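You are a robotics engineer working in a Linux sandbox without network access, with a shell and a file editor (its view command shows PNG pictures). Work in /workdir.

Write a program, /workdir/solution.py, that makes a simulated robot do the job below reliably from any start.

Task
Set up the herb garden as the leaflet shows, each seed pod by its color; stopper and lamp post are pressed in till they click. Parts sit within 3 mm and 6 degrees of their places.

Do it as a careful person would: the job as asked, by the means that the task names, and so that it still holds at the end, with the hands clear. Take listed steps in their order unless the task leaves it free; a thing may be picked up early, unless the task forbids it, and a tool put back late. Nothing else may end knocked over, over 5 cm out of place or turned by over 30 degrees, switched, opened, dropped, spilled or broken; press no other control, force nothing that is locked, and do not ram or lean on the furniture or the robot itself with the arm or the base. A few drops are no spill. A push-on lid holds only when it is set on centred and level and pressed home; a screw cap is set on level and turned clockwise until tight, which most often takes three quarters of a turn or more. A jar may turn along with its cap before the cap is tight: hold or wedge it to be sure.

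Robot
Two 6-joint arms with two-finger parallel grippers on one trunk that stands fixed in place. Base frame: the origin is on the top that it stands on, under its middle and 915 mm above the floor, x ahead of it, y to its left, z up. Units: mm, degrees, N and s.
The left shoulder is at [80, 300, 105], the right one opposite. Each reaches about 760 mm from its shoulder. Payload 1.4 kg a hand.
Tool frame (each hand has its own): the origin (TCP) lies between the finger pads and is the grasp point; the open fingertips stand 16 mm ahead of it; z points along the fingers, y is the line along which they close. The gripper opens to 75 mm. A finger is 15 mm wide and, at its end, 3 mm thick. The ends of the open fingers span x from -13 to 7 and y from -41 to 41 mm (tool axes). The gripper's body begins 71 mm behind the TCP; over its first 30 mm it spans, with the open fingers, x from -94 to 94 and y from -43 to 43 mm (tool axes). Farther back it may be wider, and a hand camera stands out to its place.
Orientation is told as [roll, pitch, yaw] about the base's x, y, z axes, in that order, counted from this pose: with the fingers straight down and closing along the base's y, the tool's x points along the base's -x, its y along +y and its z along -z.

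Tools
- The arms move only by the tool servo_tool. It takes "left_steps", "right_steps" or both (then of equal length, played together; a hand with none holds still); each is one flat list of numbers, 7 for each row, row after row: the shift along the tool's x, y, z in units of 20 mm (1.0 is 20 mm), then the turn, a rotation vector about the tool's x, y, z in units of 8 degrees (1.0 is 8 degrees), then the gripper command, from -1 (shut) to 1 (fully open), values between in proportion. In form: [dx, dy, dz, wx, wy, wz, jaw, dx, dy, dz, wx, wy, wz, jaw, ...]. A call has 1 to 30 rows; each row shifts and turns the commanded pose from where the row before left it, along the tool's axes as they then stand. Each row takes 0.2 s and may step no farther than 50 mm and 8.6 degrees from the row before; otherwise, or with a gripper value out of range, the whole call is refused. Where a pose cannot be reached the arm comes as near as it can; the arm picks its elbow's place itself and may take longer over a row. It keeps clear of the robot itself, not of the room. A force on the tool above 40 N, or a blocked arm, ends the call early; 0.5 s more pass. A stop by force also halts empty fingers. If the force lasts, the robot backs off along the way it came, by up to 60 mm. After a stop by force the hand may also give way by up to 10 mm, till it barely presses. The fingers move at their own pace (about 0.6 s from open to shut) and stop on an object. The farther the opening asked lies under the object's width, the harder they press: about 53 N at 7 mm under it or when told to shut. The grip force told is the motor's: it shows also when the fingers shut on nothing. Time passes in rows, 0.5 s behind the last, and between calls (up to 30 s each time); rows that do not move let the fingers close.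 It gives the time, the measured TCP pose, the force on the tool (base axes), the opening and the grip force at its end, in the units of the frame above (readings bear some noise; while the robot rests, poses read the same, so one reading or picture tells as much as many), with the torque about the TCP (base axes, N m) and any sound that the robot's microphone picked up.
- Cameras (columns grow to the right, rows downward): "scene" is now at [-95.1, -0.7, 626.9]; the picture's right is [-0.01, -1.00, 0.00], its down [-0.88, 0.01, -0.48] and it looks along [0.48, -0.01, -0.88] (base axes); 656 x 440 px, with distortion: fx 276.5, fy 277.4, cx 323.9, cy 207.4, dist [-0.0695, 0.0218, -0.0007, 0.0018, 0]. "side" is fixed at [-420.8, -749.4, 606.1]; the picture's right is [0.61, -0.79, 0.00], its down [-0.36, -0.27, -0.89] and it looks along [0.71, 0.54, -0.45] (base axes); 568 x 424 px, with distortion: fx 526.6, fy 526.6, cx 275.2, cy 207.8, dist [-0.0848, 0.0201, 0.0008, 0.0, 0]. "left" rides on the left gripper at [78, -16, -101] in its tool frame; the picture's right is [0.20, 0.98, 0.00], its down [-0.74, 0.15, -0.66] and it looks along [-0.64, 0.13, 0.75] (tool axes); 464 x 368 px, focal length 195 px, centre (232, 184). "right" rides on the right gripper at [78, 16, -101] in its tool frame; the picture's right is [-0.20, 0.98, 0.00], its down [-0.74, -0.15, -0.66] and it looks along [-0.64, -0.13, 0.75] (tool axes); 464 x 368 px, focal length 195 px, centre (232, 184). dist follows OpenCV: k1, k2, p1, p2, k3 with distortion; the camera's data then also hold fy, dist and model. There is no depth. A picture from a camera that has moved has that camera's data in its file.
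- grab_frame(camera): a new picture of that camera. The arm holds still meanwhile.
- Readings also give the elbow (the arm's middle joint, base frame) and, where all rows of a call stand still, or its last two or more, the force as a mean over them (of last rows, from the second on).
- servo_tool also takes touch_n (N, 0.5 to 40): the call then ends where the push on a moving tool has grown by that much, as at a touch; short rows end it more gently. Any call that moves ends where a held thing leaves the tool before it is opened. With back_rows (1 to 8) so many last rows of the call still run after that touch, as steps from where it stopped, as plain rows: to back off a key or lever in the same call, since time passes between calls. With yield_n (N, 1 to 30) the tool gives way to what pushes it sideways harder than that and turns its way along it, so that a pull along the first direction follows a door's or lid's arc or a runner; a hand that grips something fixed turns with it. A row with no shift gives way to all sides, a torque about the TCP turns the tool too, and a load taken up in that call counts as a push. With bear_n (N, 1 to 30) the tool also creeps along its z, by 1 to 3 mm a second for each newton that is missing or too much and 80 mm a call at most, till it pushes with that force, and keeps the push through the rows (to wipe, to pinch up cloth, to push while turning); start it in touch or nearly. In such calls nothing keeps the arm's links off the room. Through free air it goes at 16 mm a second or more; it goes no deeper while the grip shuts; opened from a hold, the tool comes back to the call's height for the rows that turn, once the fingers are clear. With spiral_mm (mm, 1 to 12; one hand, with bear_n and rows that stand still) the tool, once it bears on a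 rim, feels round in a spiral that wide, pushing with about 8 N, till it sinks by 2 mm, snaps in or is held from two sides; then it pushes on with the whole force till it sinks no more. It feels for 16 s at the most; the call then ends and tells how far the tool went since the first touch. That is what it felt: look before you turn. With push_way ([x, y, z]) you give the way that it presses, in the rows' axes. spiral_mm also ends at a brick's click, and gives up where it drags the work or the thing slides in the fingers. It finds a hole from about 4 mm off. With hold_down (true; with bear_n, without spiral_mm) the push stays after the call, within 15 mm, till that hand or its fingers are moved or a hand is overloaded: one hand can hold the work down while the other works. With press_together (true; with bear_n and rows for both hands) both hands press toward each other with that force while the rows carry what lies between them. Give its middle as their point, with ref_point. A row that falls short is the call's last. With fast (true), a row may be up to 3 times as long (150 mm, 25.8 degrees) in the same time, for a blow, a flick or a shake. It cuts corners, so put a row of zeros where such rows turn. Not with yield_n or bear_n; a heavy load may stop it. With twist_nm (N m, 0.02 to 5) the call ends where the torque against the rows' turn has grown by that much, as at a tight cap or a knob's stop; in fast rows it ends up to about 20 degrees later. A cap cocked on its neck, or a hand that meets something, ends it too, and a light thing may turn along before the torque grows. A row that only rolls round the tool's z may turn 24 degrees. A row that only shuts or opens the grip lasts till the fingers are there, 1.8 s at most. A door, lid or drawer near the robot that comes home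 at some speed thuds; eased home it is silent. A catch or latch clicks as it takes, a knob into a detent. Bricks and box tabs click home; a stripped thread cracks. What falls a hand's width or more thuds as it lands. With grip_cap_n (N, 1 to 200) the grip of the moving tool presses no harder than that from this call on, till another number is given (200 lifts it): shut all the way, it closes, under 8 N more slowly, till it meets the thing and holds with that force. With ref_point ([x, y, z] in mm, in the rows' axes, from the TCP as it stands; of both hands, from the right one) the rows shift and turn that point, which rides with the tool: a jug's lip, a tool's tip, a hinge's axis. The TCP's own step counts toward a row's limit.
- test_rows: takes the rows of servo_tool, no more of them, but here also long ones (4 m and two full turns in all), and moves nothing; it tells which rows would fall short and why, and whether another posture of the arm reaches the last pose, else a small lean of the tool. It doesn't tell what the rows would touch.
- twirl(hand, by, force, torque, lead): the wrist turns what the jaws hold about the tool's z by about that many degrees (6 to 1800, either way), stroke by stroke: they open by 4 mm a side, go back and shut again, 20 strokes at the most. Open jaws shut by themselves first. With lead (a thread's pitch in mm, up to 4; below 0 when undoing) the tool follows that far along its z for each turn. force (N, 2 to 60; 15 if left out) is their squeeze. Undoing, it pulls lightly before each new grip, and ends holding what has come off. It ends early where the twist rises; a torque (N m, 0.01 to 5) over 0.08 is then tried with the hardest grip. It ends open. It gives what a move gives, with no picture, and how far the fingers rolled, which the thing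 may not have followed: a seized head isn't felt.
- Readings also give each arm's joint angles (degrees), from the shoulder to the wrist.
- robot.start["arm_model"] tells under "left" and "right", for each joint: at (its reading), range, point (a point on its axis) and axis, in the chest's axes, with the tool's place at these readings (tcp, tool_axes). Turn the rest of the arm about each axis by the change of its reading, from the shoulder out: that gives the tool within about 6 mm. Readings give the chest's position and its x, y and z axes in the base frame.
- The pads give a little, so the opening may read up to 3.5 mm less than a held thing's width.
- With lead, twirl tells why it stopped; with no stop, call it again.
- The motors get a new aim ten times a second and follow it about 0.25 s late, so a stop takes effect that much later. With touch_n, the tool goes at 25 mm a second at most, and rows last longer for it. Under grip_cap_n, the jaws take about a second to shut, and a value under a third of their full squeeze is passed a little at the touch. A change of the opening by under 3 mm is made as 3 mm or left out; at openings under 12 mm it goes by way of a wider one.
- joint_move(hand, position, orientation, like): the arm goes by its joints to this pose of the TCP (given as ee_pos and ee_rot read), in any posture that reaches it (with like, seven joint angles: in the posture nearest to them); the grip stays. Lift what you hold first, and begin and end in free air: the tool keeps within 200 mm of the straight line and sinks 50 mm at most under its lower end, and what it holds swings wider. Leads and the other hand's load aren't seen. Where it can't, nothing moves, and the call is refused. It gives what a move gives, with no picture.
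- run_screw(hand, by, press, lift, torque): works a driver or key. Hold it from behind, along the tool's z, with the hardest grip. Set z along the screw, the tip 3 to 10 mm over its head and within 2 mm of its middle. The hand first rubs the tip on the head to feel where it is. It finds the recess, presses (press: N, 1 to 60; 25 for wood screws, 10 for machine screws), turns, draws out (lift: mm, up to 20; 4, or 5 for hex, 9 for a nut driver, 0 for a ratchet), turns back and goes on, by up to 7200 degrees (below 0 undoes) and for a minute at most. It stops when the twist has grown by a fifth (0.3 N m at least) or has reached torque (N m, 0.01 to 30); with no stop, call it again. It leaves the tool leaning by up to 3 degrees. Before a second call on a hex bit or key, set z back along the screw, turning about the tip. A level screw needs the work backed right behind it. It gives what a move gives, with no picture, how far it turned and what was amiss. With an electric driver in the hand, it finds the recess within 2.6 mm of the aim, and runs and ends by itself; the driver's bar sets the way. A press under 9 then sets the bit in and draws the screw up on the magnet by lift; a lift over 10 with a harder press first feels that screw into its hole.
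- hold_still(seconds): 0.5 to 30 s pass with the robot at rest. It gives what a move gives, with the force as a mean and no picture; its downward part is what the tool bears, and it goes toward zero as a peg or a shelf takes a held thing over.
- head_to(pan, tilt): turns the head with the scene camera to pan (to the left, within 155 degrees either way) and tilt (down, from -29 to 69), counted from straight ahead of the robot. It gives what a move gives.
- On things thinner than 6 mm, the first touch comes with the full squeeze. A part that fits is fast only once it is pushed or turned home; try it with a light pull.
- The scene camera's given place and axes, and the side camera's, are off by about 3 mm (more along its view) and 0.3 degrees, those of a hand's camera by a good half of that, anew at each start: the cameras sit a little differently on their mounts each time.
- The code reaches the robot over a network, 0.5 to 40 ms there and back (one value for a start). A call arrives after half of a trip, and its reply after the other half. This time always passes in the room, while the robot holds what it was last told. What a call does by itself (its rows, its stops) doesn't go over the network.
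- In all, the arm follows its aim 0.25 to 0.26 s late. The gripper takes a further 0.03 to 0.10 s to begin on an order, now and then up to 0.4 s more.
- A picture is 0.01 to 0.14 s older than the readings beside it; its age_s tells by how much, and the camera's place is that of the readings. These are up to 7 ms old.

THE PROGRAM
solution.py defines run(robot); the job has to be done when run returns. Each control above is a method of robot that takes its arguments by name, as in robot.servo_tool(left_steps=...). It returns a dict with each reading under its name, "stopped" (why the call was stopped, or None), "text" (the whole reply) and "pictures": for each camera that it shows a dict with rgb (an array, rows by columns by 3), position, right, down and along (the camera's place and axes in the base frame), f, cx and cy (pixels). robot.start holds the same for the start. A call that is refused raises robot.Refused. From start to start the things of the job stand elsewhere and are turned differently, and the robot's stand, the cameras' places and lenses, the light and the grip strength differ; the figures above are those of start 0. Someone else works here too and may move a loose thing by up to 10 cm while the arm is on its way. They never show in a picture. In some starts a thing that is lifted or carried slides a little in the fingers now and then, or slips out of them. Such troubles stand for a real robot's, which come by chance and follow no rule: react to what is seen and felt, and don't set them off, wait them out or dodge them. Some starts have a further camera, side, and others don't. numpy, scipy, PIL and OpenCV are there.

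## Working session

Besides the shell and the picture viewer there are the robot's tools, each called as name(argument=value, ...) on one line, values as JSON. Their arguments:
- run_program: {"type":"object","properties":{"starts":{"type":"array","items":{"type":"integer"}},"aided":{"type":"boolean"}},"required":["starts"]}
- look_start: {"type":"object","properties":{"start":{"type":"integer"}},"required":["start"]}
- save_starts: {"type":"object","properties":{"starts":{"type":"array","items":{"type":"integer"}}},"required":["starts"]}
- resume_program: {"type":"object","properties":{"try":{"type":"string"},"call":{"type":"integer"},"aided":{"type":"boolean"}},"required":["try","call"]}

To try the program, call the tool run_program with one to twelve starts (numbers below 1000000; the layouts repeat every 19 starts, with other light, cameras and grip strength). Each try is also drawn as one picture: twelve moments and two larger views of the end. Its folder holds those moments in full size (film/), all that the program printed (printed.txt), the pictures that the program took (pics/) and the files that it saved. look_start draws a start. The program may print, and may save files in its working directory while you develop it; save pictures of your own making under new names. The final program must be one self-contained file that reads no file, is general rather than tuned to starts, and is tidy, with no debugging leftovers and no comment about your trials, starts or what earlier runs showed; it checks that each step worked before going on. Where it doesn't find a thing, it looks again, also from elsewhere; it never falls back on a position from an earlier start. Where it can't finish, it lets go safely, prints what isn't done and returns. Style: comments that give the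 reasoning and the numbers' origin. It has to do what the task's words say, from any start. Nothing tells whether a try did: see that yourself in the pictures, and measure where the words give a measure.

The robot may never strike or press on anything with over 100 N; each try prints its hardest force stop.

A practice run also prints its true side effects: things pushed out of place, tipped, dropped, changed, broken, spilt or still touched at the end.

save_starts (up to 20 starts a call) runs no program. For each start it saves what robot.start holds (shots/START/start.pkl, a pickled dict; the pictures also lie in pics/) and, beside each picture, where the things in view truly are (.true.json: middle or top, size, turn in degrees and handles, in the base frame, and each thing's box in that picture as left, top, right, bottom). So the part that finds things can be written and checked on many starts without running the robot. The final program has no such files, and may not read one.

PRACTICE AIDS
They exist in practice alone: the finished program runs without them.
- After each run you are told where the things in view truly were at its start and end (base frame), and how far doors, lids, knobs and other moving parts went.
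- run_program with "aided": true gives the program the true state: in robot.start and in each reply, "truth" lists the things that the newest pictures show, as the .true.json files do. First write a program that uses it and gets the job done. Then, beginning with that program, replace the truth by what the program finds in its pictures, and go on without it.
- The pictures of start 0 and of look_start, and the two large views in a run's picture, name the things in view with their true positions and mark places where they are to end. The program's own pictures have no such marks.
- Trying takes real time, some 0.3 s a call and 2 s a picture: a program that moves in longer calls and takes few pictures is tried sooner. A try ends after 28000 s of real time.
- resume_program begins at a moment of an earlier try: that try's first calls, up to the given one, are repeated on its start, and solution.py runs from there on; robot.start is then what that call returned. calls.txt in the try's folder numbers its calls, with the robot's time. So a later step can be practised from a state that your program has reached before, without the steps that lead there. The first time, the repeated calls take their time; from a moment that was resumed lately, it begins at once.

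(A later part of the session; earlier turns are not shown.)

run_program(starts=[219,220,221,222,223,224,225,226,227,228,229,230], aided=true)

```text
start 219: the program ran to its end; ended at 1027 s after 523 calls; force stops 1, the hardest at 40 N; side effects: none; picture: runs/048_start219/film.png
truly, at the start (base frame, mm): herb garden tank middle [306.0, 53.0, 38.0], turned -91.0 degrees; water pump middle [383.0, 239.0, 32.0], turned -90.0 degrees; pod deck middle [269.0, 339.0, 21.0], turned -90.0 degrees; basil seed pod middle [254.0, -431.0, 33.0], turned -85.0 degrees; clear dome middle [305.0, -306.0, 23.0], turned -85.0 degrees; chili seed pod middle [265.0, -550.0, 33.0], turned -85.0 degrees; clear dome middle [311.0, -365.0, 23.0], turned -85.0 degrees; dill seed pod middle [243.0, -311.0, 33.0], turned -85.0 degrees; clear dome middle [316.0, -425.0, 23.0], turned -85.0 degrees; thyme seed pod middle [248.0, -371.0, 33.0], turned -85.0 degrees; clear dome middle [322.0, -485.0, 23.0], turned -85.0 degrees; mint seed pod middle [259.0, -491.0, 33.0], turned -85.0 degrees; clear dome middle [327.0, -545.0, 23.0], turned -85.0 degrees; orange dipstick middle [383.0, 379.0, 42.0], turned -90.0 degrees; grow lamp hood middle [423.0, -415.0, 26.0], turned -85.0 degrees; teal filler stopper middle [383.0, 314.0, 21.0], turned -90.0 degrees
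truly, at the end (base frame, mm): herb garden tank middle [296.0, 47.0, 38.0], turned -78.0 degrees; water pump middle [313.0, 51.0, 31.0], turned -79.0 degrees; pod deck middle [285.0, 44.0, 78.0], turned -78.0 degrees; basil seed pod middle [241.0, 106.0, 61.0], turned -90.0 degrees; clear dome middle [301.0, 93.0, 90.0], turned -14.0 degrees; chili seed pod middle [255.0, 38.0, 61.0], turned -119.0 degrees; clear dome middle [319.0, 6.0, 90.0], turned -16.0 degrees; dill seed pod middle [269.0, -30.0, 61.0], turned -91.0 degrees; clear dome middle [242.0, 106.0, 90.0], turned -6.0 degrees; thyme seed pod middle [301.0, 94.0, 61.0], turned -70.0 degrees; clear dome middle [255.0, 38.0, 90.0], turned 9.0 degrees; mint seed pod middle [319.0, 5.0, 61.0], turned -105.0 degrees; clear dome middle [270.0, -31.0, 90.0], turned 11.0 degrees; orange dipstick middle [345.0, -34.0, 54.0], turned -104.0 degrees; grow lamp hood middle [319.0, 51.0, 212.0], turned -78.0 degrees; teal filler stopper middle [310.0, 139.0, 76.0], turned 148.0 degrees
calls 523 real 3531 cpu 143

start 220: the program ran to its end; ended at 1054 s after 561 calls; force stops 0; side effects: none; picture: runs/048_start220/film.png
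truly, at the start (base frame, mm): herb garden tank middle [324.0, 38.0, 38.0], turned -96.0 degrees; water pump middle [332.0, 238.0, 32.0], turned -98.0 degrees; pod deck middle [234.0, 354.0, 21.0], turned -98.0 degrees; basil seed pod middle [241.0, -413.0, 33.0], turned -94.0 degrees; clear dome middle [313.0, -299.0, 23.0], turned -94.0 degrees; chili seed pod middle [232.0, -533.0, 33.0], turned -94.0 degrees; clear dome middle [308.0, -358.0, 23.0], turned -94.0 degrees; dill seed pod middle [250.0, -294.0, 33.0], turned -94.0 degrees; clear dome middle [304.0, -418.0, 23.0], turned -94.0 degrees; thyme seed pod middle [246.0, -353.0, 33.0], turned -94.0 degrees; clear dome middle [299.0, -478.0, 23.0], turned -94.0 degrees; mint seed pod middle [236.0, -473.0, 33.0], turned -94.0 degrees; clear dome middle [294.0, -538.0, 23.0], turned -94.0 degrees; orange dipstick middle [352.0, 376.0, 42.0], turned -98.0 degrees; grow lamp hood middle [411.0, -426.0, 26.0], turned -94.0 degrees; teal filler stopper middle [343.0, 312.0, 21.0], turned -98.0 degrees
truly, at the end (base frame, mm): herb garden tank middle [313.0, 34.0, 38.0], turned -85.0 degrees; water pump middle [330.0, 35.0, 31.0], turned -85.0 degrees; pod deck middle [300.0, 33.0, 78.0], turned -85.0 degrees; basil seed pod middle [264.0, 100.0, 61.0], turned -82.0 degrees; clear dome middle [322.0, 80.0, 90.0], turned -34.0 degrees; chili seed pod middle [269.0, 30.0, 61.0], turned -86.0 degrees; clear dome middle [328.0, -10.0, 90.0], turned -30.0 degrees; dill seed pod middle [275.0, -40.0, 61.0], turned -88.0 degrees; clear dome middle [264.0, 99.0, 90.0], turned 5.0 degrees; thyme seed pod middle [322.0, 81.0, 61.0], turned -80.0 degrees; clear dome middle [269.0, 31.0, 90.0], turned -10.0 degrees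; mint seed pod middle [329.0, -10.0, 61.0], turned -104.0 degrees; clear dome middle [276.0, -39.0, 90.0], turned 4.0 degrees; orange dipstick middle [351.0, -51.0, 54.0], turned -161.0 degrees; grow lamp hood middle [335.0, 36.0, 212.0], turned -85.0 degrees; teal filler stopper middle [336.0, 124.0, 76.0], turned -131.0 degrees
calls 561 real 3576 cpu 155

start 221: the program ran to its end; ended at 1084 s after 542 calls; force stops 0; side effects: none; picture: runs/048_start221/film.png
truly, at the start (base frame, mm): herb garden tank middle [274.0, 44.0, 38.0], turned -98.0 degrees; water pump middle [373.0, 252.0, 32.0], turned -91.0 degrees; pod deck middle [261.0, 354.0, 21.0], turned -91.0 degrees; basil seed pod middle [240.0, -426.0, 33.0], turned -86.0 degrees; clear dome middle [296.0, -303.0, 23.0], turned -86.0 degrees; chili seed pod middle [248.0, -546.0, 33.0], turned -86.0 degrees; clear dome middle [300.0, -363.0, 23.0], turned -86.0 degrees; dill seed pod middle [233.0, -307.0, 33.0], turned -86.0 degrees; clear dome middle [303.0, -423.0, 23.0], turned -86.0 degrees; thyme seed pod middle [237.0, -367.0, 33.0], turned -86.0 degrees; clear dome middle [307.0, -482.0, 23.0], turned -86.0 degrees; mint seed pod middle [244.0, -486.0, 33.0], turned -86.0 degrees; clear dome middle [311.0, -542.0, 23.0], turned -86.0 degrees; orange dipstick middle [376.0, 392.0, 42.0], turned -91.0 degrees; grow lamp hood middle [411.0, -416.0, 26.0], turned -86.0 degrees; teal filler stopper middle [375.0, 327.0, 21.0], turned -91.0 degrees
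truly, at the end (base frame, mm): herb garden tank middle [237.0, 31.0, 38.0], turned -78.0 degrees; water pump middle [253.0, 34.0, 31.0], turned -78.0 degrees; pod deck middle [224.0, 29.0, 78.0], turned -78.0 degrees; basil seed pod middle [179.0, 91.0, 61.0], turned -77.0 degrees; clear dome middle [238.0, 79.0, 90.0], turned -10.0 degrees; chili seed pod middle [194.0, 23.0, 61.0], turned -83.0 degrees; clear dome middle [258.0, -10.0, 90.0], turned -31.0 degrees; dill seed pod middle [209.0, -46.0, 61.0], turned -86.0 degrees; clear dome middle [180.0, 91.0, 90.0], turned 14.0 degrees; thyme seed pod middle [239.0, 79.0, 61.0], turned -79.0 degrees; clear dome middle [194.0, 22.0, 90.0], turned 37.0 degrees; mint seed pod middle [259.0, -10.0, 61.0], turned -84.0 degrees; clear dome middle [209.0, -46.0, 90.0], turned 13.0 degrees; orange dipstick middle [286.0, -48.0, 54.0], turned 170.0 degrees; grow lamp hood middle [259.0, 35.0, 212.0], turned -78.0 degrees; teal filler stopper middle [248.0, 124.0, 76.0], turned 147.0 degrees
calls 542 real 4135 cpu 140

start 222: the program ran to its end; ended at 996 s after 509 calls; force stops 0; side effects: none; picture: runs/048_start222/film.png
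truly, at the start (base frame, mm): herb garden tank middle [258.0, 47.0, 38.0], turned -95.0 degrees; water pump middle [373.0, 260.0, 32.0], turned -95.0 degrees; pod deck middle [268.0, 368.0, 21.0], turned -95.0 degrees; basil seed pod middle [263.0, -414.0, 33.0], turned -93.0 degrees; clear dome middle [333.0, -298.0, 23.0], turned -93.0 degrees; chili seed pod middle [256.0, -534.0, 33.0], turned -93.0 degrees; clear dome middle [329.0, -358.0, 23.0], turned -93.0 degrees; dill seed pod middle [270.0, -294.0, 33.0], turned -93.0 degrees; clear dome middle [325.0, -418.0, 23.0], turned -93.0 degrees; thyme seed pod middle [266.0, -354.0, 33.0], turned -93.0 degrees; clear dome middle [322.0, -478.0, 23.0], turned -93.0 degrees; mint seed pod middle [259.0, -474.0, 33.0], turned -93.0 degrees; clear dome middle [318.0, -538.0, 23.0], turned -93.0 degrees; orange dipstick middle [385.0, 399.0, 42.0], turned -95.0 degrees; grow lamp hood middle [433.0, -424.0, 26.0], turned -93.0 degrees; teal filler stopper middle [379.0, 334.0, 21.0], turned -95.0 degrees
truly, at the end (base frame, mm): herb garden tank middle [250.0, 46.0, 38.0], turned -79.0 degrees; water pump middle [267.0, 49.0, 31.0], turned -79.0 degrees; pod deck middle [237.0, 44.0, 78.0], turned -79.0 degrees; basil seed pod middle [195.0, 108.0, 61.0], turned -79.0 degrees; clear dome middle [255.0, 93.0, 90.0], turned -34.0 degrees; chili seed pod middle [208.0, 38.0, 61.0], turned -79.0 degrees; clear dome middle [272.0, 5.0, 90.0], turned -34.0 degrees; dill seed pod middle [222.0, -30.0, 61.0], turned -79.0 degrees; clear dome middle [195.0, 108.0, 90.0], turned -4.0 degrees; thyme seed pod middle [254.0, 93.0, 61.0], turned -80.0 degrees; clear dome middle [207.0, 37.0, 90.0], turned 11.0 degrees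; mint seed pod middle [272.0, 5.0, 61.0], turned -79.0 degrees; clear dome middle [221.0, -29.0, 90.0], turned 11.0 degrees; orange dipstick middle [297.0, -34.0, 54.0], turned -139.0 degrees; grow lamp hood middle [273.0, 51.0, 212.0], turned -79.0 degrees; teal filler stopper middle [264.0, 139.0, 76.0], turned 146.0 degrees
calls 509 real 3314 cpu 137

start 223: the program ran to its end; ended at 1053 s after 539 calls; force stops 0; side effects: none; picture: runs/048_start223/film.png
truly, at the start (base frame, mm): herb garden tank middle [319.0, 39.0, 38.0], turned -77.0 degrees; water pump middle [319.0, 255.0, 32.0], turned -108.0 degrees; pod deck middle [241.0, 385.0, 21.0], turned -108.0 degrees; basil seed pod middle [238.0, -434.0, 33.0], turned -88.0 degrees; clear dome middle [296.0, -312.0, 23.0], turned -88.0 degrees; chili seed pod middle [242.0, -554.0, 33.0], turned -88.0 degrees; clear dome middle [298.0, -372.0, 23.0], turned -88.0 degrees; dill seed pod middle [233.0, -314.0, 33.0], turned -88.0 degrees; clear dome middle [301.0, -432.0, 23.0], turned -88.0 degrees; thyme seed pod middle [235.0, -374.0, 33.0], turned -88.0 degrees; clear dome middle [303.0, -492.0, 23.0], turned -88.0 degrees; mint seed pod middle [240.0, -494.0, 33.0], turned -88.0 degrees; clear dome middle [305.0, -551.0, 23.0], turned -88.0 degrees; orange dipstick middle [361.0, 388.0, 42.0], turned -108.0 degrees; grow lamp hood middle [408.0, -427.0, 26.0], turned -88.0 degrees; teal filler stopper middle [342.0, 327.0, 21.0], turned -108.0 degrees
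truly, at the end (base frame, mm): herb garden tank middle [319.0, 39.0, 38.0], turned -77.0 degrees; water pump middle [335.0, 43.0, 31.0], turned -77.0 degrees; pod deck middle [306.0, 36.0, 78.0], turned -77.0 degrees; basil seed pod middle [261.0, 97.0, 61.0], turned -64.0 degrees; clear dome middle [321.0, 85.0, 90.0], turned -29.0 degrees; chili seed pod middle [277.0, 29.0, 61.0], turned -68.0 degrees; clear dome middle [342.0, -1.0, 90.0], turned -26.0 degrees; dill seed pod middle [293.0, -39.0, 61.0], turned -103.0 degrees; clear dome middle [261.0, 97.0, 90.0], turned -4.0 degrees; thyme seed pod middle [321.0, 85.0, 61.0], turned -79.0 degrees; clear dome middle [277.0, 28.0, 90.0], turned 13.0 degrees; mint seed pod middle [342.0, -2.0, 61.0], turned -55.0 degrees; clear dome middle [294.0, -40.0, 90.0], turned -1.0 degrees; orange dipstick middle [369.0, -39.0, 54.0], turned -139.0 degrees; grow lamp hood middle [341.0, 44.0, 212.0], turned -77.0 degrees; teal filler stopper middle [329.0, 132.0, 76.0], turned -151.0 degrees
calls 539 real 3593 cpu 146

start 224: the program ran to its end; ended at 991 s after 503 calls; force stops 0; side effects: none; picture: runs/048_start224/film.png
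truly, at the start (base frame, mm): herb garden tank middle [321.0, 32.0, 38.0], turned -102.0 degrees; water pump middle [374.0, 256.0, 32.0], turned -88.0 degrees; pod deck middle [256.0, 351.0, 21.0], turned -88.0 degrees; basil seed pod middle [246.0, -430.0, 33.0], turned -90.0 degrees; clear dome middle [311.0, -311.0, 23.0], turned -90.0 degrees; chili seed pod middle [245.0, -550.0, 33.0], turned -90.0 degrees; clear dome middle [310.0, -371.0, 23.0], turned -90.0 degrees; dill seed pod middle [248.0, -310.0, 33.0], turned -90.0 degrees; clear dome middle [309.0, -431.0, 23.0], turned -90.0 degrees; thyme seed pod middle [247.0, -370.0, 33.0], turned -90.0 degrees; clear dome middle [309.0, -491.0, 23.0], turned -90.0 degrees; mint seed pod middle [246.0, -490.0, 33.0], turned -90.0 degrees; clear dome middle [308.0, -551.0, 23.0], turned -90.0 degrees; orange dipstick middle [368.0, 395.0, 42.0], turned -88.0 degrees; grow lamp hood middle [417.0, -432.0, 26.0], turned -90.0 degrees; teal filler stopper middle [371.0, 331.0, 21.0], turned -88.0 degrees
truly, at the end (base frame, mm): herb garden tank middle [313.0, 32.0, 38.0], turned -85.0 degrees; water pump middle [330.0, 34.0, 31.0], turned -85.0 degrees; pod deck middle [301.0, 31.0, 78.0], turned -85.0 degrees; basil seed pod middle [266.0, 98.0, 61.0], turned -86.0 degrees; clear dome middle [323.0, 77.0, 90.0], turned -25.0 degrees; chili seed pod middle [272.0, 29.0, 61.0], turned -89.0 degrees; clear dome middle [331.0, -11.0, 90.0], turned -24.0 degrees; dill seed pod middle [277.0, -42.0, 61.0], turned -84.0 degrees; clear dome middle [265.0, 98.0, 90.0], turned 0.0 degrees; thyme seed pod middle [324.0, 77.0, 61.0], turned -86.0 degrees; clear dome middle [271.0, 29.0, 90.0], turned 6.0 degrees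; mint seed pod middle [331.0, -12.0, 61.0], turned -85.0 degrees; clear dome middle [277.0, -42.0, 90.0], turned 4.0 degrees; orange dipstick middle [352.0, -53.0, 54.0], turned -153.0 degrees; grow lamp hood middle [336.0, 34.0, 212.0], turned -85.0 degrees; teal filler stopper middle [338.0, 122.0, 76.0], turned 170.0 degrees
calls 503 real 3390 cpu 131

start 225: the program ran to its end; ended at 710 s after 325 calls; force stops 0; side effects: none; picture: runs/048_start225/film.png
truly, at the start (base frame, mm): herb garden tank middle [305.0, 48.0, 38.0], turned -91.0 degrees; water pump middle [324.0, 250.0, 32.0], turned -91.0 degrees; pod deck middle [212.0, 352.0, 21.0], turned -91.0 degrees; basil seed pod middle [260.0, -420.0, 33.0], turned -89.0 degrees; clear dome middle [321.0, -299.0, 23.0], turned -89.0 degrees; chili seed pod middle [262.0, -540.0, 33.0], turned -89.0 degrees; clear dome middle [322.0, -359.0, 23.0], turned -89.0 degrees; dill seed pod middle [258.0, -300.0, 33.0], turned -89.0 degrees; clear dome middle [323.0, -419.0, 23.0], turned -89.0 degrees; thyme seed pod middle [259.0, -360.0, 33.0], turned -89.0 degrees; clear dome middle [324.0, -479.0, 23.0], turned -89.0 degrees; mint seed pod middle [261.0, -480.0, 33.0], turned -89.0 degrees; clear dome middle [325.0, -539.0, 23.0], turned -89.0 degrees; orange dipstick middle [327.0, 390.0, 42.0], turned -91.0 degrees; grow lamp hood middle [431.0, -418.0, 26.0], turned -89.0 degrees; teal filler stopper middle [326.0, 325.0, 21.0], turned -91.0 degrees
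truly, at the end (base frame, mm): herb garden tank middle [293.0, 41.0, 38.0], turned -86.0 degrees; water pump middle [309.0, 42.0, 31.0], turned -86.0 degrees; pod deck middle [280.0, 39.0, 78.0], turned -86.0 degrees; basil seed pod middle [260.0, -420.0, 33.0], turned -89.0 degrees; clear dome middle [321.0, -299.0, 23.0], turned -89.0 degrees; chili seed pod middle [262.0, -540.0, 33.0], turned -89.0 degrees; clear dome middle [322.0, -359.0, 23.0], turned -89.0 degrees; dill seed pod middle [258.0, -300.0, 33.0], turned -89.0 degrees; clear dome middle [323.0, -419.0, 23.0], turned -89.0 degrees; thyme seed pod middle [259.0, -360.0, 33.0], turned -89.0 degrees; clear dome middle [324.0, -479.0, 23.0], turned -89.0 degrees; mint seed pod middle [261.0, -480.0, 33.0], turned -89.0 degrees; clear dome middle [325.0, -539.0, 23.0], turned -89.0 degrees; orange dipstick middle [318.0, -37.0, 54.0], turned -176.0 degrees; grow lamp hood middle [431.0, -418.0, 26.0], turned -89.0 degrees; teal filler stopper middle [326.0, 325.0, 21.0], turned -91.0 degrees
Trouble with the deck: it does not go in
Trouble with the dipstick: it does not sit right
Trouble with the dipstick: the fingers missed it
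Trouble with the dipstick: the dipstick cannot be found
Trouble with the dipstick: the dipstick cannot be found
Trouble with the dipstick: the dipstick cannot be found
Trouble with the dipstick: the dipstick cannot be found
Trouble with the dipstick: the dipstick cannot be found
Stopped, as seven attempts failed. Not done: dipstick, stopper, purple pod, blue pod, green pod, red pod, yellow pod, dome, dome, dome, dome, dome, post, hood.
calls 325 real 2051 cpu 124

start 226: the program ran to its end; ended at 1066 s after 537 calls; force stops 0; side effects: none; picture: runs/048_start226/film.png
truly, at the start (base frame, mm): herb garden tank middle [330.0, 44.0, 38.0], turned -86.0 degrees; water pump middle [366.0, 260.0, 32.0], turned -93.0 degrees; pod deck middle [258.0, 366.0, 21.0], turned -93.0 degrees; basil seed pod middle [249.0, -427.0, 33.0], turned -82.0 degrees; clear dome middle [294.0, -299.0, 23.0], turned -82.0 degrees; chili seed pod middle [266.0, -546.0, 33.0], turned -82.0 degrees; clear dome middle [303.0, -359.0, 23.0], turned -82.0 degrees; dill seed pod middle [232.0, -308.0, 33.0], turned -82.0 degrees; clear dome middle [312.0, -418.0, 23.0], turned -82.0 degrees; thyme seed pod middle [241.0, -368.0, 33.0], turned -82.0 degrees; clear dome middle [320.0, -477.0, 23.0], turned -82.0 degrees; mint seed pod middle [258.0, -486.0, 33.0], turned -82.0 degrees; clear dome middle [329.0, -537.0, 23.0], turned -82.0 degrees; orange dipstick middle [374.0, 399.0, 42.0], turned -93.0 degrees; grow lamp hood middle [418.0, -403.0, 26.0], turned -82.0 degrees; teal filler stopper middle [370.0, 334.0, 21.0], turned -93.0 degrees
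truly, at the end (base frame, mm): herb garden tank middle [324.0, 42.0, 38.0], turned -82.0 degrees; water pump middle [342.0, 44.0, 31.0], turned -82.0 degrees; pod deck middle [312.0, 41.0, 78.0], turned -82.0 degrees; basil seed pod middle [272.0, 106.0, 61.0], turned -75.0 degrees; clear dome middle [329.0, 87.0, 90.0], turned 73.0 degrees; chili seed pod middle [282.0, 37.0, 61.0], turned -56.0 degrees; clear dome middle [303.0, -359.0, 23.0], turned -82.0 degrees; dill seed pod middle [292.0, -33.0, 61.0], turned -74.0 degrees; clear dome middle [312.0, -418.0, 23.0], turned -82.0 degrees; thyme seed pod middle [330.0, 88.0, 61.0], turned -87.0 degrees; clear dome middle [320.0, -477.0, 23.0], turned -82.0 degrees; mint seed pod middle [343.0, 0.0, 61.0], turned -82.0 degrees; clear dome middle [329.0, -537.0, 23.0], turned -82.0 degrees; orange dipstick middle [367.0, -40.0, 54.0], turned -161.0 degrees; grow lamp hood middle [418.0, -403.0, 26.0], turned -82.0 degrees; teal filler stopper middle [343.0, 134.0, 76.0], turned 143.0 degrees
Trouble with the dome: it does not sit right
Trouble with the dome: it has to be stood upright first
Trouble with the dome: it does not sit right
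Trouble with the dome: it has to be stood upright first
Trouble with the dome: it does not sit right
Trouble with the dome: it has to be stood upright first
Trouble with the dome: it does not sit right
Stopped, as seven attempts failed. Not done: dome, dome, dome, dome, dome, post, hood.
calls 537 real 3366 cpu 157

start 227: the program ran to its end; ended at 959 s after 504 calls; force stops 0; side effects: none; picture: runs/048_start227/film.png
truly, at the start (base frame, mm): herb garden tank middle [298.0, 46.0, 38.0], turned -97.0 degrees; water pump middle [340.0, 245.0, 32.0], turned -95.0 degrees; pod deck middle [236.0, 355.0, 21.0], turned -95.0 degrees; basil seed pod middle [255.0, -430.0, 33.0], turned -90.0 degrees; clear dome middle [318.0, -310.0, 23.0], turned -90.0 degrees; chili seed pod middle [255.0, -550.0, 33.0], turned -90.0 degrees; clear dome middle [318.0, -370.0, 23.0], turned -90.0 degrees; dill seed pod middle [255.0, -310.0, 33.0], turned -90.0 degrees; clear dome middle [318.0, -430.0, 23.0], turned -90.0 degrees; thyme seed pod middle [255.0, -370.0, 33.0], turned -90.0 degrees; clear dome middle [318.0, -490.0, 23.0], turned -90.0 degrees; mint seed pod middle [255.0, -490.0, 33.0], turned -90.0 degrees; clear dome middle [318.0, -550.0, 23.0], turned -90.0 degrees; orange dipstick middle [353.0, 384.0, 42.0], turned -95.0 degrees; grow lamp hood middle [425.0, -430.0, 26.0], turned -90.0 degrees; teal filler stopper middle [347.0, 319.0, 21.0], turned -95.0 degrees
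truly, at the end (base frame, mm): herb garden tank middle [287.0, 43.0, 38.0], turned -84.0 degrees; water pump middle [304.0, 45.0, 31.0], turned -85.0 degrees; pod deck middle [274.0, 43.0, 78.0], turned -84.0 degrees; basil seed pod middle [238.0, 109.0, 61.0], turned -89.0 degrees; clear dome middle [296.0, 90.0, 90.0], turned -15.0 degrees; chili seed pod middle [244.0, 39.0, 61.0], turned -94.0 degrees; clear dome middle [305.0, 0.0, 90.0], turned -36.0 degrees; dill seed pod middle [251.0, -30.0, 61.0], turned -98.0 degrees; clear dome middle [238.0, 109.0, 90.0], turned 5.0 degrees; thyme seed pod middle [295.0, 89.0, 61.0], turned -86.0 degrees; clear dome middle [244.0, 39.0, 90.0], turned -2.0 degrees; mint seed pod middle [305.0, 0.0, 61.0], turned -83.0 degrees; clear dome middle [251.0, -31.0, 90.0], turned 6.0 degrees; orange dipstick middle [327.0, -41.0, 54.0], turned -172.0 degrees; grow lamp hood middle [310.0, 46.0, 212.0], turned -85.0 degrees; teal filler stopper middle [309.0, 135.0, 76.0], turned -144.0 degrees
calls 504 real 3229 cpu 126

start 228: the program ran to its end; ended at 967 s after 508 calls; force stops 0; side effects: none; picture: runs/048_start228/film.png
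truly, at the start (base frame, mm): herb garden tank middle [320.0, 60.0, 38.0], turned -88.0 degrees; water pump middle [352.0, 261.0, 32.0], turned -96.0 degrees; pod deck middle [248.0, 371.0, 21.0], turned -96.0 degrees; basil seed pod middle [262.0, -426.0, 33.0], turned -87.0 degrees; clear dome middle [319.0, -303.0, 23.0], turned -87.0 degrees; chili seed pod middle [268.0, -546.0, 33.0], turned -87.0 degrees; clear dome middle [322.0, -363.0, 23.0], turned -87.0 degrees; dill seed pod middle [256.0, -307.0, 33.0], turned -87.0 degrees; clear dome middle [325.0, -423.0, 23.0], turned -87.0 degrees; thyme seed pod middle [259.0, -366.0, 33.0], turned -87.0 degrees; clear dome middle [328.0, -483.0, 23.0], turned -87.0 degrees; mint seed pod middle [265.0, -486.0, 33.0], turned -87.0 degrees; clear dome middle [331.0, -543.0, 23.0], turned -87.0 degrees; orange dipstick middle [366.0, 400.0, 42.0], turned -96.0 degrees; grow lamp hood middle [432.0, -418.0, 26.0], turned -87.0 degrees; teal filler stopper middle [359.0, 335.0, 21.0], turned -96.0 degrees
truly, at the end (base frame, mm): herb garden tank middle [311.0, 54.0, 38.0], turned -76.0 degrees; water pump middle [327.0, 58.0, 31.0], turned -76.0 degrees; pod deck middle [298.0, 50.0, 78.0], turned -76.0 degrees; basil seed pod middle [252.0, 111.0, 61.0], turned -77.0 degrees; clear dome middle [312.0, 99.0, 90.0], turned -31.0 degrees; chili seed pod middle [269.0, 42.0, 61.0], turned -76.0 degrees; clear dome middle [334.0, 13.0, 90.0], turned -16.0 degrees; dill seed pod middle [286.0, -25.0, 61.0], turned -79.0 degrees; clear dome middle [253.0, 111.0, 90.0], turned 13.0 degrees; thyme seed pod middle [313.0, 100.0, 61.0], turned -77.0 degrees; clear dome middle [269.0, 42.0, 90.0], turned -2.0 degrees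; mint seed pod middle [334.0, 12.0, 61.0], turned -76.0 degrees; clear dome middle [286.0, -25.0, 90.0], turned 14.0 degrees; orange dipstick middle [362.0, -25.0, 54.0], turned -136.0 degrees; grow lamp hood middle [333.0, 60.0, 212.0], turned -78.0 degrees; teal filler stopper middle [320.0, 146.0, 76.0], turned -121.0 degrees
calls 508 real 3197 cpu 129

start 229: the program ran to its end; ended at 943 s after 487 calls; force stops 0; side effects: none; picture: runs/048_start229/film.png
truly, at the start (base frame, mm): herb garden tank middle [315.0, 49.0, 38.0], turned -92.0 degrees; water pump middle [379.0, 249.0, 32.0], turned -89.0 degrees; pod deck middle [263.0, 347.0, 21.0], turned -89.0 degrees; basil seed pod middle [250.0, -423.0, 33.0], turned -93.0 degrees; clear dome middle [319.0, -306.0, 23.0], turned -93.0 degrees; chili seed pod middle [243.0, -543.0, 33.0], turned -93.0 degrees; clear dome middle [315.0, -366.0, 23.0], turned -93.0 degrees; dill seed pod middle [256.0, -303.0, 33.0], turned -93.0 degrees; clear dome middle [312.0, -426.0, 23.0], turned -93.0 degrees; thyme seed pod middle [253.0, -363.0, 33.0], turned -93.0 degrees; clear dome middle [309.0, -486.0, 23.0], turned -93.0 degrees; mint seed pod middle [246.0, -483.0, 33.0], turned -93.0 degrees; clear dome middle [306.0, -546.0, 23.0], turned -93.0 degrees; orange dipstick middle [376.0, 389.0, 42.0], turned -89.0 degrees; grow lamp hood middle [420.0, -432.0, 26.0], turned -93.0 degrees; teal filler stopper middle [378.0, 324.0, 21.0], turned -89.0 degrees
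truly, at the end (base frame, mm): herb garden tank middle [305.0, 45.0, 38.0], turned -83.0 degrees; water pump middle [322.0, 47.0, 31.0], turned -83.0 degrees; pod deck middle [293.0, 42.0, 78.0], turned -83.0 degrees; basil seed pod middle [254.0, 108.0, 61.0], turned -81.0 degrees; clear dome middle [313.0, 90.0, 90.0], turned -38.0 degrees; chili seed pod middle [263.0, 39.0, 61.0], turned -77.0 degrees; clear dome middle [325.0, 0.0, 90.0], turned -23.0 degrees; dill seed pod middle [272.0, -30.0, 61.0], turned -101.0 degrees; clear dome middle [254.0, 107.0, 90.0], turned 22.0 degrees; thyme seed pod middle [313.0, 90.0, 61.0], turned -81.0 degrees; clear dome middle [263.0, 39.0, 90.0], turned -1.0 degrees; mint seed pod middle [324.0, 1.0, 61.0], turned -78.0 degrees; clear dome middle [272.0, -30.0, 90.0], turned 8.0 degrees; orange dipstick middle [347.0, -40.0, 54.0], turned -150.0 degrees; grow lamp hood middle [328.0, 48.0, 212.0], turned -83.0 degrees; teal filler stopper middle [326.0, 135.0, 76.0], turned 142.0 degrees
calls 487 real 3213 cpu 130

start 230: the program ran to its end; ended at 968 s after 490 calls; force stops 0; side effects: none; picture: runs/048_start230/film.png
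truly, at the start (base frame, mm): herb garden tank middle [305.0, 37.0, 38.0], turned -101.0 degrees; water pump middle [310.0, 249.0, 32.0], turned -101.0 degrees; pod deck middle [217.0, 368.0, 21.0], turned -101.0 degrees; basil seed pod middle [246.0, -432.0, 33.0], turned -85.0 degrees; clear dome middle [297.0, -307.0, 23.0], turned -85.0 degrees; chili seed pod middle [257.0, -552.0, 33.0], turned -85.0 degrees; clear dome middle [303.0, -367.0, 23.0], turned -85.0 degrees; dill seed pod middle [235.0, -313.0, 33.0], turned -85.0 degrees; clear dome middle [308.0, -426.0, 23.0], turned -85.0 degrees; thyme seed pod middle [240.0, -372.0, 33.0], turned -85.0 degrees; clear dome middle [314.0, -486.0, 23.0], turned -85.0 degrees; mint seed pod middle [251.0, -492.0, 33.0], turned -85.0 degrees; clear dome middle [320.0, -546.0, 23.0], turned -85.0 degrees; orange dipstick middle [336.0, 386.0, 42.0], turned -101.0 degrees; grow lamp hood middle [416.0, -416.0, 26.0], turned -85.0 degrees; teal filler stopper middle [324.0, 322.0, 21.0], turned -101.0 degrees
truly, at the end (base frame, mm): herb garden tank middle [299.0, 34.0, 38.0], turned -85.0 degrees; water pump middle [316.0, 36.0, 31.0], turned -85.0 degrees; pod deck middle [287.0, 33.0, 78.0], turned -85.0 degrees; basil seed pod middle [250.0, 99.0, 61.0], turned -85.0 degrees; clear dome middle [308.0, 81.0, 90.0], turned -38.0 degrees; chili seed pod middle [256.0, 30.0, 61.0], turned -85.0 degrees; clear dome middle [317.0, -10.0, 90.0], turned -25.0 degrees; dill seed pod middle [263.0, -40.0, 61.0], turned -85.0 degrees; clear dome middle [250.0, 99.0, 90.0], turned 6.0 degrees; thyme seed pod middle [308.0, 80.0, 61.0], turned -92.0 degrees; clear dome middle [256.0, 30.0, 90.0], turned 20.0 degrees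; mint seed pod middle [317.0, -10.0, 61.0], turned -85.0 degrees; clear dome middle [263.0, -40.0, 90.0], turned 5.0 degrees; orange dipstick middle [339.0, -51.0, 54.0], turned -160.0 degrees; grow lamp hood middle [322.0, 37.0, 212.0], turned -86.0 degrees; teal filler stopper middle [322.0, 124.0, 76.0], turned -144.0 degrees
calls 490 real 3321 cpu 137
```

```bash
cd /workdir; python dev/sum.py 048 | cut -c1-250; awk '/== deck/{f=1} f' runs/048_start225/out.txt | grep -v "glide\|travel\|watch cost" | cut -c1-170 | head -120
```

```text
048_start219 last: hood | purple w-purple; purple again; dome-blue "stops so far: 1, the hardest at 40 N | stopped in row 4 (rig"; dome-green w-dome*2; post rock
048_start220 last: hood | dome-yellow ASTRAY; dome-yellow x2
048_start221 last: hood | dipstick tight11.1; gauge -17 gain 14.4; post rock; hood rock; hood w-hand; hood w-hood; hood rock; hood x2
048_start222 last: hood | pump lost; pump spot-pump
048_start223 last: hood | deck tight15.6; deck x5; dome-yellow spot-dome*2
048_start224 last: hood | dome-yellow spot-dome*2; post rock
048_start225 last: dipstick | deck ask*2; deck tight12.4; deck!it does not go in; deck ask; deck x6; dipstick w-dipstick; dipstick!it does not sit right; dipstick!the fingers missed it; dipstick w-hand; dipstick spot-dipstick*7; dipstick!the dipstick
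048_start226 last: dome-purple | pump x2; dipstick rock; dipstick x4; dome-purple!it does not sit right; dome-purple!it has to be stood upright f; dome-purple BLOCKED; dome-purple!it does not sit right; dome-purple!it has to be stood upright f; dome-
048_start227 last: hood | dome-yellow spot-dome*2; gauge -6 gain 4.1
048_start228 last: hood | 
048_start229 last: hood | 
048_start230 last: hood | 
== deck tank
   turn -1 by 10 cost 4.1 from 78.7
   plan cost 0.6 lean 18 back 0 turn 0 spin 0
   look 43 left  | all 0.59
   look 45 left  | all 0.59
   width 8.8
   look 50 left  | all 0.58
   turn -1 by 12 cost 5.0 from 77.0
   look 55 left  | all 0.57
   turned [ 0. -0.  0.  0.  0. -0.] [-0.1 -0.4 -2.9] TRUE [299.0, 46.0] z0 t0 y8
   plan cost 7.2 lean 3 back 16 turn 0 spin 0
   look 57 left  | all 0.58
   look 59 left  | all 0.60
   width 11.5
   look 63 left  | all 0.61
   in hand [-0.1 -0.  -0.2 -0.   0.2 -0. ]
   look 65 left deck 0.65 | all 0.64
   look 67 left deck 0.56 | all 0.57
   ask the head
   look 69 scene deck 0.63 | all 0.64
   hover [ 0.9  6.5 33.3  2.4  2.3  0.4] [ 3.4 -1.7  0.9] TRUE [287.0, 49.0] z94 t3 y8
   look 71 left deck 0.57 | all 0.57
   seen [-1.6  3.3 24.5  2.1  2.9  0.1] [0.8 0.7 0.7] TRUE [286.0, 45.0] z85 t3 y8
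   touch [-3.   3.7 11.5  2.2  3.2  0.1] [ 2.  -2.2  0.9] 
   down [-1.4  2.1 16.3  1.9  2.9  0. ] [-4.2  3.2 -4.1] 
   slid [ 11.7 -12.2  14.2  -0.6   0.7   0.1] [-5.5  4.1 -3.5] 
   look 78 left deck 0.57 | all 0.57
   ask the head
   look 80 scene deck 0.64 | all 0.65
   hover [-1.2  6.6 34.5  2.3  2.7 -0.1] [ 2.8 -1.5  1. ] TRUE [285.0, 48.0] z95 t3 y8
   look 82 left deck 0.55 | all 0.56
   seen [-2.8  2.8 27.4  2.   3.1 -0.2] [0.1 0.7 0.6] TRUE [284.0, 45.0] z88 t3 y8
   touch [-2.   2.4 13.9  1.9  3.  -0. ] [ 2.6 -2.7  0.8] 
   down [-2.7  2.9 11.9  2.   3.2  0. ] [ 1.7 -1.5  0.6] 
   slid [ 8.  -9.  16.   0.2  1.6 -0.1] [-4.9  4.  -3.5] 
   look 91 right deck 0.51 | all 0.49
   look 92 left deck 0.57 | all 0.57
   hover [-1.3  1.4 38.   2.1  2.7  0.3] [ 1.4 -0.3  0.6] TRUE [284.0, 44.0] z99 t3 y7
   look 94 right deck 0.49 | all 0.46
   look 95 left deck 0.56 | all 0.56
   seen [-2.4  1.  24.3  2.2  3.4  0.5] [ 2.9 -3.8  0.7] TRUE [284.0, 46.0] z83 t4 y7
   touch [-3.2  3.2 10.7  2.4  3.6 -0. ] [ 4.6 -4.4  0.9] 
   down [-3.5  2.5 10.3  2.2  3.7  0. ] [ 5.  -4.9  1.5] 
   slid [ 7.7 -7.2 15.5  0.5  1.5 -0. ] [-5.4  3.9 -3.2] 
      weigh hand 0.13 -> 0.21
   look 103 right deck 0.48 | all 0.48
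   look 104 left deck 0.57 | all 0.58
   hover [-1.4  3.7 35.   1.9  2.5 -0.8] [ 2.8 -1.6  0.7] TRUE [284.0, 49.0] z95 t3 y7
   look 106 right deck 0.48 | all 0.48
   look 107 left deck 0.56 | all 0.56
   seen [-3.   1.5 25.9  1.5  3.3  0.1] [-0.2  0.2  0.9] TRUE [283.0, 46.0] z87 t3 y8
   touch [-3.8  3.9 11.4  2.2  3.4  0.1] [-0.3  0.1  0.3] 
   down [-1.7  1.5 16.6  1.8  3.   0. ] [-3.6  2.4 -2.1] 
   slid [ 12.5 -13.9  13.8  -0.9   0.6   0. ] [-4.8  3.2 -2.8] 
      way 300 [161.2 161.  -12.6]
      way 340 [170.7 169.2 -14.4]
      way 380 [189.9 182.1 -13.7]
   look 115 right deck 0.56 | all 0.54
   look 116 left deck 0.54 | all 0.55
   hover [ 0.1  4.8 32.9  2.1  1.9 -0.2] [ 2.7 -1.4  0.7] TRUE [283.0, 48.0] z94 t4 y8
   look 118 right deck 0.53 | all 0.49
   look 119 left deck 0.57 | all 0.57
   seen [-3.8  4.9 24.2  1.9  3.4 -0.6] [-0.6  0.8 -0.1] TRUE [280.0, 47.0] z84 t5 y8
   touch [-3.4  2.8 10.6  2.2  3.4 -0. ] [ 4.6 -2.6  0.7] 
   down [-5.1  4.8 11.3  2.7  3.9  0. ] [ 0.6 -0.2 -2.8] 
   slid [ 10.8 -13.1  15.   -0.8   0.7  -0. ] [-5.1  4.  -3.3] 
!! TROUBLE it does not go in
   look 127 right  | all 0.62
   look 128 left deck 0.65 | all 0.63
   plan cost 8.8 lean 3 back 24 turn 0 spin 0
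   look 134 left  | all 0.58
   look 136 left  | all 0.60
   width 11.5
   look 140 left  | all 0.61
   in hand [-1.  -0.   0.1 -0.  -0.2 -0. ]
   look 142 left deck 0.65 | all 0.63
   look 144 left deck 0.55 | all 0.56
   ask the head
   look 146 scene deck 0.62 | all 0.64
   hover [-4.   6.8 34.5  2.1  3.2  0.6] [ 5.  -2.8  0.8] TRUE [282.0, 48.0] z94 t4 y9
   look 148 left deck 0.56 | all 0.56
   seen [-2.1  4.9 25.7  2.1  3.2  0. ] [0.3 0.7 1.1] TRUE [284.0, 47.0] z86 t3 y8
   touch [-2.3  2.4 13.9  1.8  3.  -0.2] [ 2.4 -2.1  0.5] 
   down [-2.8  2.7 13.5  1.9  3.1  0. ] [ 2.1 -1.6  0.3] 
   slid [ 0.4 -0.2 12.6  1.8  3.   0. ] [-6.3  5.5 -3.4] 
   righted [ 1.4  0.5  3.1  0.   0.2 -0.1] [ 5.9 -3.1  0.7] 
   sunk [ 0.9  1.1  0.7 -0.3 -0.2  0.1] [ 6.2 -3.8  1. ] 
   look 157 left deck 0.66 | all 0.66
   IN [-0.7 -0.6  0.7 -0.3 -0.2  0.6] [ 6.2 -3.8  1. ] TRUE [286.0, 44.0] z66 t1 y8
   down [-0.6  0.5  0.4 -0.2 -0.1  0.1] [-4.3  2.8 -1.6] 
   look 159 left deck 0.66 | all 0.66
   seated [-0.6  0.2  0.4 -0.2 -0.2  0. ] [-4.3  2.8 -1.6] TRUE [286.0, 44.0] z66 t1 y8
   look 163 left  | all 0.65
   released [-0.   0.3 -0.3  0.2  0.  -0.1] [-2.1  1.3 -2.8] TRUE [286.0, 44.0] z66 t0 y8 sc0.43
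## call 163 t 998
== dipstick deck
   plan cost 0.3 lean 16 back 0 turn 15 spin -75
   look 165 left  | all 0.58
   look 167 left  | all 0.58
   width 15.0
   look 171 left  | all 0.57
   in hand [ 1.2 -0.1  0.4 -0.2 -0.  -0.2]
   look 173 left dipstick 0.55 | all 0.58
   look 176 right dipstick 0.42 | all 0.54
   look 177 left dipstick 0.50 | all 0.64
   hover [-2.4 -4.3 77.4 -0.6 -0.5 -0. ] [ 6.2 -5.7  4. ] TRUE [336.0, -36.0] z99 t1 y-67
   look 179 right dipstick 0.40 | all 0.53
   look 180 left dipstick 0.58 | all 0.64
   seen [-0.9 -1.4 62.6 -0.1 -0.2 -0. ] [ 5.8 -6.8  3.8] TRUE [339.0, -36.0] z84 t1 y-68
   sunk [-0.   0.  44.1 -0.   0.   0. ] [ 5.8 -6.7  2.8] 
   look 186 right dipstick 0.42 | all 0.53
   look 187 left dipstick 0.62 | all 0.64
   IN [-0.1 -0.1 43.9 -0.1  0.   0. ] [ 5.8 -6.7  2.8] TRUE [341.0, -37.0] z65 t1 y-67
   down [-0.  -0.6 34.7 -0.1 -0.  -0. ] [ 6.  -6.9  3. ] 
   down [-0.  -0.6 25.3 -0.1 -0.  -0. ] [ 5.8 -6.6  2.6] 
   down [ 0.   0.6 18.1  0.2 -0.1  0. ] [ 5.7 -6.   2.6] 
   down [-0.  -1.2  8.7 -0.2 -0.2 -0. ] [ 5.7 -6.6  2.4] 
   down [-0.5 -0.9  0.1 -0.2 -0.1 -0. ] [ 2.8 -3.5  2.3] 
   look 193 right  | all 0.57
   look 194 left dipstick 0.79 | all 0.61
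```

```bash
cd /workdir; awk '/== dome/{f=1} f' runs/048_start226/out.txt | grep -E "poll|TROUBLE|IN |==" | cut -c1-170 | head -60; grep -B1 "poll " runs/048_start226/out.txt | grep look | cut -c1-120
```

```text
== dome purple pod
   IN [-0.8  0.4 -0.7  0.1  0.2 -0. ] [4.8 7.3 2.3] 
   poll right upright 0.44 leaning 0.54 tilt 23
   polled [ 0. -0. -0. -0.  0. -0.] [-5.4 -7.8 -4.5] TRUE [331.0, 88.0] z73 t172 y31
   poll left upright 0.45 leaning 0.56 tilt 19
   polled [0. 0. 0. 0. 0. 0.] [1.2 1.9 3.5] TRUE [331.0, 88.0] z73 t172 y31
!! TROUBLE it does not sit right
!! TROUBLE it has to be stood upright first
   IN [ 1.4  0.9  1.7 -0.  -0.2 -0. ] [4.8 7.6 3.1] 
   poll right upright 0.42 leaning 0.61 tilt 23
   polled [ 0.  0. -0. -0.  0.  0.] [ 1.3  1.8 -1.6] TRUE [330.0, 89.0] z73 t171 y68
   poll left upright 0.38 leaning 0.61 tilt 19
   polled [ 0. -0. -0.  0. -0. -0.] [1.5 1.9 3.1] TRUE [330.0, 89.0] z73 t171 y68
!! TROUBLE it does not sit right
!! TROUBLE it has to be stood upright first
   IN [ 2.   0.  -0.3  0.  -0.4  0. ] [-2.4 -3.6 -0. ] 
   poll right upright 0.47 leaning 0.59 tilt 19
   polled [-0. -0.  0. -0.  0. -0.] [-5.3 -7.7 -3.9] TRUE [329.0, 88.0] z76 t180 y118
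   poll left upright 0.39 leaning 0.55 tilt 23
   polled [0. 0. 0. 0. 0. 0.] [1.1 2.  2.6] TRUE [329.0, 88.0] z76 t180 y118
!! TROUBLE it does not sit right
!! TROUBLE it has to be stood upright first
   IN [ 1.4 -0.   1.7 -0.  -0.2 -0. ] [3.3 5.2 1.9] 
   poll right upright 0.61 leaning 0.64 tilt 19
   polled [-0.  0.  0.  0. -0. -0.] [-5.7 -7.5 -3.8] TRUE [329.0, 87.0] z73 t172 y163
   poll left upright 0.37 leaning 0.55 tilt 19
   polled [-0.  0.  0.  0.  0. -0.] [1.5 0.9 3.5] TRUE [329.0, 87.0] z73 t172 y163
!! TROUBLE it does not sit right
   look 363 right  | all 0.58
   look 366 left  | all 0.60
   look 421 right  | all 0.58
   look 424 left  | all 0.58
   look 472 right  | all 0.56
   look 475 left  | all 0.56
   look 524 right  | all 0.59
   look 527 left  | all 0.60
```

```bash
cd /workdir; awk '/== dome/{f=1} f' runs/048_start226/out.txt | cut -c1-150 | head -42; echo ------; awk '/look 194/{f=1} f' runs/048_start225/out.txt | cut -c1-150 | head -60
```

```text
== dome purple pod
   plan cost 0.0 lean 18 back 0 turn 0 spin 45
   travel right [ 292.3 -300.    99.6] cost 0.6 of 2 [ 2.8  1.5 -0.7  0.3  0.3  0. ]
   look 341 right  | all 0.68
   glide [ 0.8 -0.2 -0.4  0.1  0.  -0.3] [-0.1  1.7  2.4]
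   look 343 right  | all 0.68
   glide [-0.5  0.9 -1.8 -0.1 -0.3 -0.1] [-0.2  1.   2.4]
   glide [ 0.7  0.3  0.6 -0.1  0.3 -0. ] [-2.1 -0.   0.5]
   width 29.0
   look 348 right  | all 0.66
   in hand [-1.   0.3 -0.9  0.1  0.2  0.1]
   glide [ 2.2  0.4 -0.4  0.  -0.3 -0. ] [-0.   0.5 -2.8]
   look 350 right dome 0.61 | all 0.66
   travel right [328.   84.1 137.8] cost 0.8 of 3 [-1.3  0.7  2.4 -0.   0.2 -0. ]
   look 352 right dome 0.46 | all 0.60
   hover [ 1.1 -0.1 29.2  0.2  0.8 -0. ] [5.  6.  2.5] TRUE [330.0, 90.0] z106 t1 y54
   glide [-1.4 -0.4 -1.6 -0.  -0.5  0.2] [6.2 7.3 3.1]
   look 354 right dome 0.45 | all 0.59
   seen [ 0.3 -0.  18.6  0.2 -0.3  0. ] [6.2 7.3 3.1] TRUE [330.0, 89.0] z96 t1 y53
   glide [ 1.5  0.6 -0.   0.  -0.2  0.1] [5.4 6.8 2.5]
   glide [ 0.5 -0.   4.3  0.   0.4  0. ] [-5.5 -7.3 -3.5]
   look 357 right dome 0.56 | all 0.60
   hangs [ 0.1  0.3  7.6 -0.1  0.2  0. ] [-5.5 -7.3 -3.5] TRUE [329.0, 89.0] z85 t0 y54
   glide [ 1.3  0.4  1.9 -0.2  0.2 -0.1] [4.8 7.3 2.3]
   IN [-0.8  0.4 -0.7  0.1  0.2 -0. ] [4.8 7.3 2.3] 
   glide [-0.2 -0.   1.4  0.  -0.1 -0. ] [-5.4 -7.8 -4.5]
   look 363 right  | all 0.58
   poll right upright 0.44 leaning 0.54 tilt 23
   polled [ 0. -0. -0. -0.  0. -0.] [-5.4 -7.8 -4.5] TRUE [331.0, 88.0] z73 t172 y31
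   travel right [ 290.2 -300.2  300. ] cost 0.8 of 3 [ 0.2 -2.6 -2.2  0.9 -0.1  0.1]
   watch cost 8.6 room 35 range 171
   travel left [326.2  83.1 158.7] cost 0.0 of 1 [ 2.  -0.2  1.7  0.2  0.6  0.1]
   look 366 left  | all 0.60
   poll left upright 0.45 leaning 0.56 tilt 19
   polled [0. 0. 0. 0. 0. 0.] [1.2 1.9 3.5] TRUE [331.0, 88.0] z73 t172 y31
!! TROUBLE it does not sit right
   glide [-1.2 -0.4 -0.7  0.1 -0.6  0. ] [-0.6  0.1 -3.4]
   travel left [290.2 299.8 300. ] cost 0.0 of 1 [ 0.2 -0.4  0.7  0.  -0.9 -0.2]
   plan cost 3.9 lean 32 back 0 turn 30 spin 15
   travel right [330.4  84.7 172.4] cost 0.0 of 1 [-2.9  0.7  0.2 -1.2 -3.9 -0. ]
   look 373 right  | all 0.60
   glide [ 3.  -1.   4.5  0.1  0.5 -0. ] [ 0.6 -0.3  2.1]
------
   look 194 left dipstick 0.79 | all 0.61
   seated [-0.7 -0.4 -0.  -0.2 -0.1 -0. ] [ 2.8 -3.5  2.3] TRUE [340.0, -36.0] z21 t1 y-67
   glide [ 1.6 -0.1  0.5  0.  -0.1  0. ] [-4.9  5.5 -3. ]
      weigh dipstick 0.02 -> 0.30
   look 198 right  | all 0.55
   look 199 left  | all 0.63
   released [-5.2 -3.4 -2.3 -5.5 -5.  -0.2] [-4.9  5.5 -3. ] TRUE [334.0, -34.0] z21 t0 y-82 sc-0.47
   watch cost 7.3 room 37 range 139
   travel left [356.3 -51.9 131.1] cost 0.0 of 1 [-1.6 -1.6 -3.7  0.6 -0.2 -0.1]
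   look 201 right  | all 0.55
   look 202 left dipstick -0.07 | all 0.60
   released [-6.  -3.8 -2.  -5.3 -3.7 -0.2] [ 4.1 -5.4  2.2] TRUE [334.0, -34.0] z21 t0 y-82 sc-0.40
   watch cost 9.4 room 38 range 184
   travel left [321.2 -28.7 140.5] cost 0.0 of 1 [ 1.9  0.1 -0.1  0.3  0.1  0.3]
   look 204 right  | all 0.55
   look 205 left  | all 0.60
   released [-6.2 -4.  -2.3 -6.6 -4.4 -0.3] [-3.4  5.2 -3. ] TRUE [334.0, -34.0] z21 t0 y-82 sc-0.40
!! TROUBLE it does not sit right
   glide [ 0.3 -0.  -1.2 -0.   0.2 -0. ] [-4.5  5.8 -4.3]
   travel right [ 290.  -300.1  300. ] cost 0.0 of 1 [ 1.  -0.4 -1.4  0.2  0.5  0.3]
   plan cost 22.4 lean 13 back 0 turn 90 spin -150
   travel left [336.1 -25.1 146.8] cost 0.0 of 1 [-1.6  0.1 -0.8  0.4 -0.2 -0.4]
   look 211 left  | all 0.61
   glide [-0.5  1.1  0.4 -0.1  0.  -0.1] [ 6.2 -5.2  2.1]
   look 213 left  | all 0.59
   glide [ 0.7 -0.5 -0.4 -0.   0.   0. ] [ 5.9 -5.   2.2]
   width 0.0
!! TROUBLE the fingers missed it
   glide [ 0.1  0.7 -0.2  0.  -0.1  0. ] [-5.3  6.  -3.1]
      weigh hand -0.05 -> 0.31
      weigh tank 0.31 -> 0.39
   look 221 left  | all 0.62
   spot dipstick 0.28 [459.8 -23.7   0.    0.    0.    0. ]
   travel left [360.  299.9 300. ] cost 0.0 of 1 [-1.6  1.2 -1.   0.4 -0.2  0.1]
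   look 225 scene  | all 0.63
   spot dipstick 0.35 [337.7 -77.2   0.    0.    0.    0. ]
   watch cost 13.7 room 58 range 255
   travel left [325.8  -4.4 152.5] cost 0.0 of 1 [ 0.9 -1.7 -0.5  0.2 -0.1  0. ]
   look 228 left  | all 0.60
   spot dipstick 0.38 [ 441. -172.    0.    0.    0.    0.]
   watch cost 13.1 room 48 range 252
   travel left [312.9  63.2 152.9] cost 0.0 of 1 [-0.4 -0.1  0.1 -0.1 -0.   0.2]
   look 230 left  | all 0.61
   spot dipstick 0.33 [ 458.2 -167.8    0.     0.     0.     0. ]
   watch cost 15.7 room 58 range 271
   travel left [ 278.9 -100.1  148.6] cost 0.0 of 1 [ 1.  -1.3 -2.5  0.1 -0.1  0.1]
   look 232 left  | all 0.61
   spot dipstick 0.24 [ 316.1 -273.7    9.     0.     0.     0. ]
   watch cost 13.7 room 35 range 258
   travel left [250.2  20.2 135.6] cost 0.0 of 1 [ 0.8  0.1 -0.3 -0.1  0.3  0.2]
   look 234 left  | all 0.62
   spot dipstick 0.33 [ 446.6 -148.5    0.     0.     0.     0. ]
   watch cost 17.0 room 87 range 292
   travel left [351.  -48.4 180.2] cost 0.0 of 1 [-1.5 -1.5  0.4  0.1 -0.1 -0.1]
   look 236 left  | all 0.65
   spot dipstick 0.24 [459.1 -25.    0.    0.    0.    0. ]
!! TROUBLE the dipstick cannot be found
   glide [ 0.6  0.2 -0.3  0.  -0.1 -0. ] [-5.5  6.4 -5.6]
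   look 241 left  | all 0.65
   spot dipstick 0.27 [458.3 -24.9   0.    0.    0.    0. ]
```

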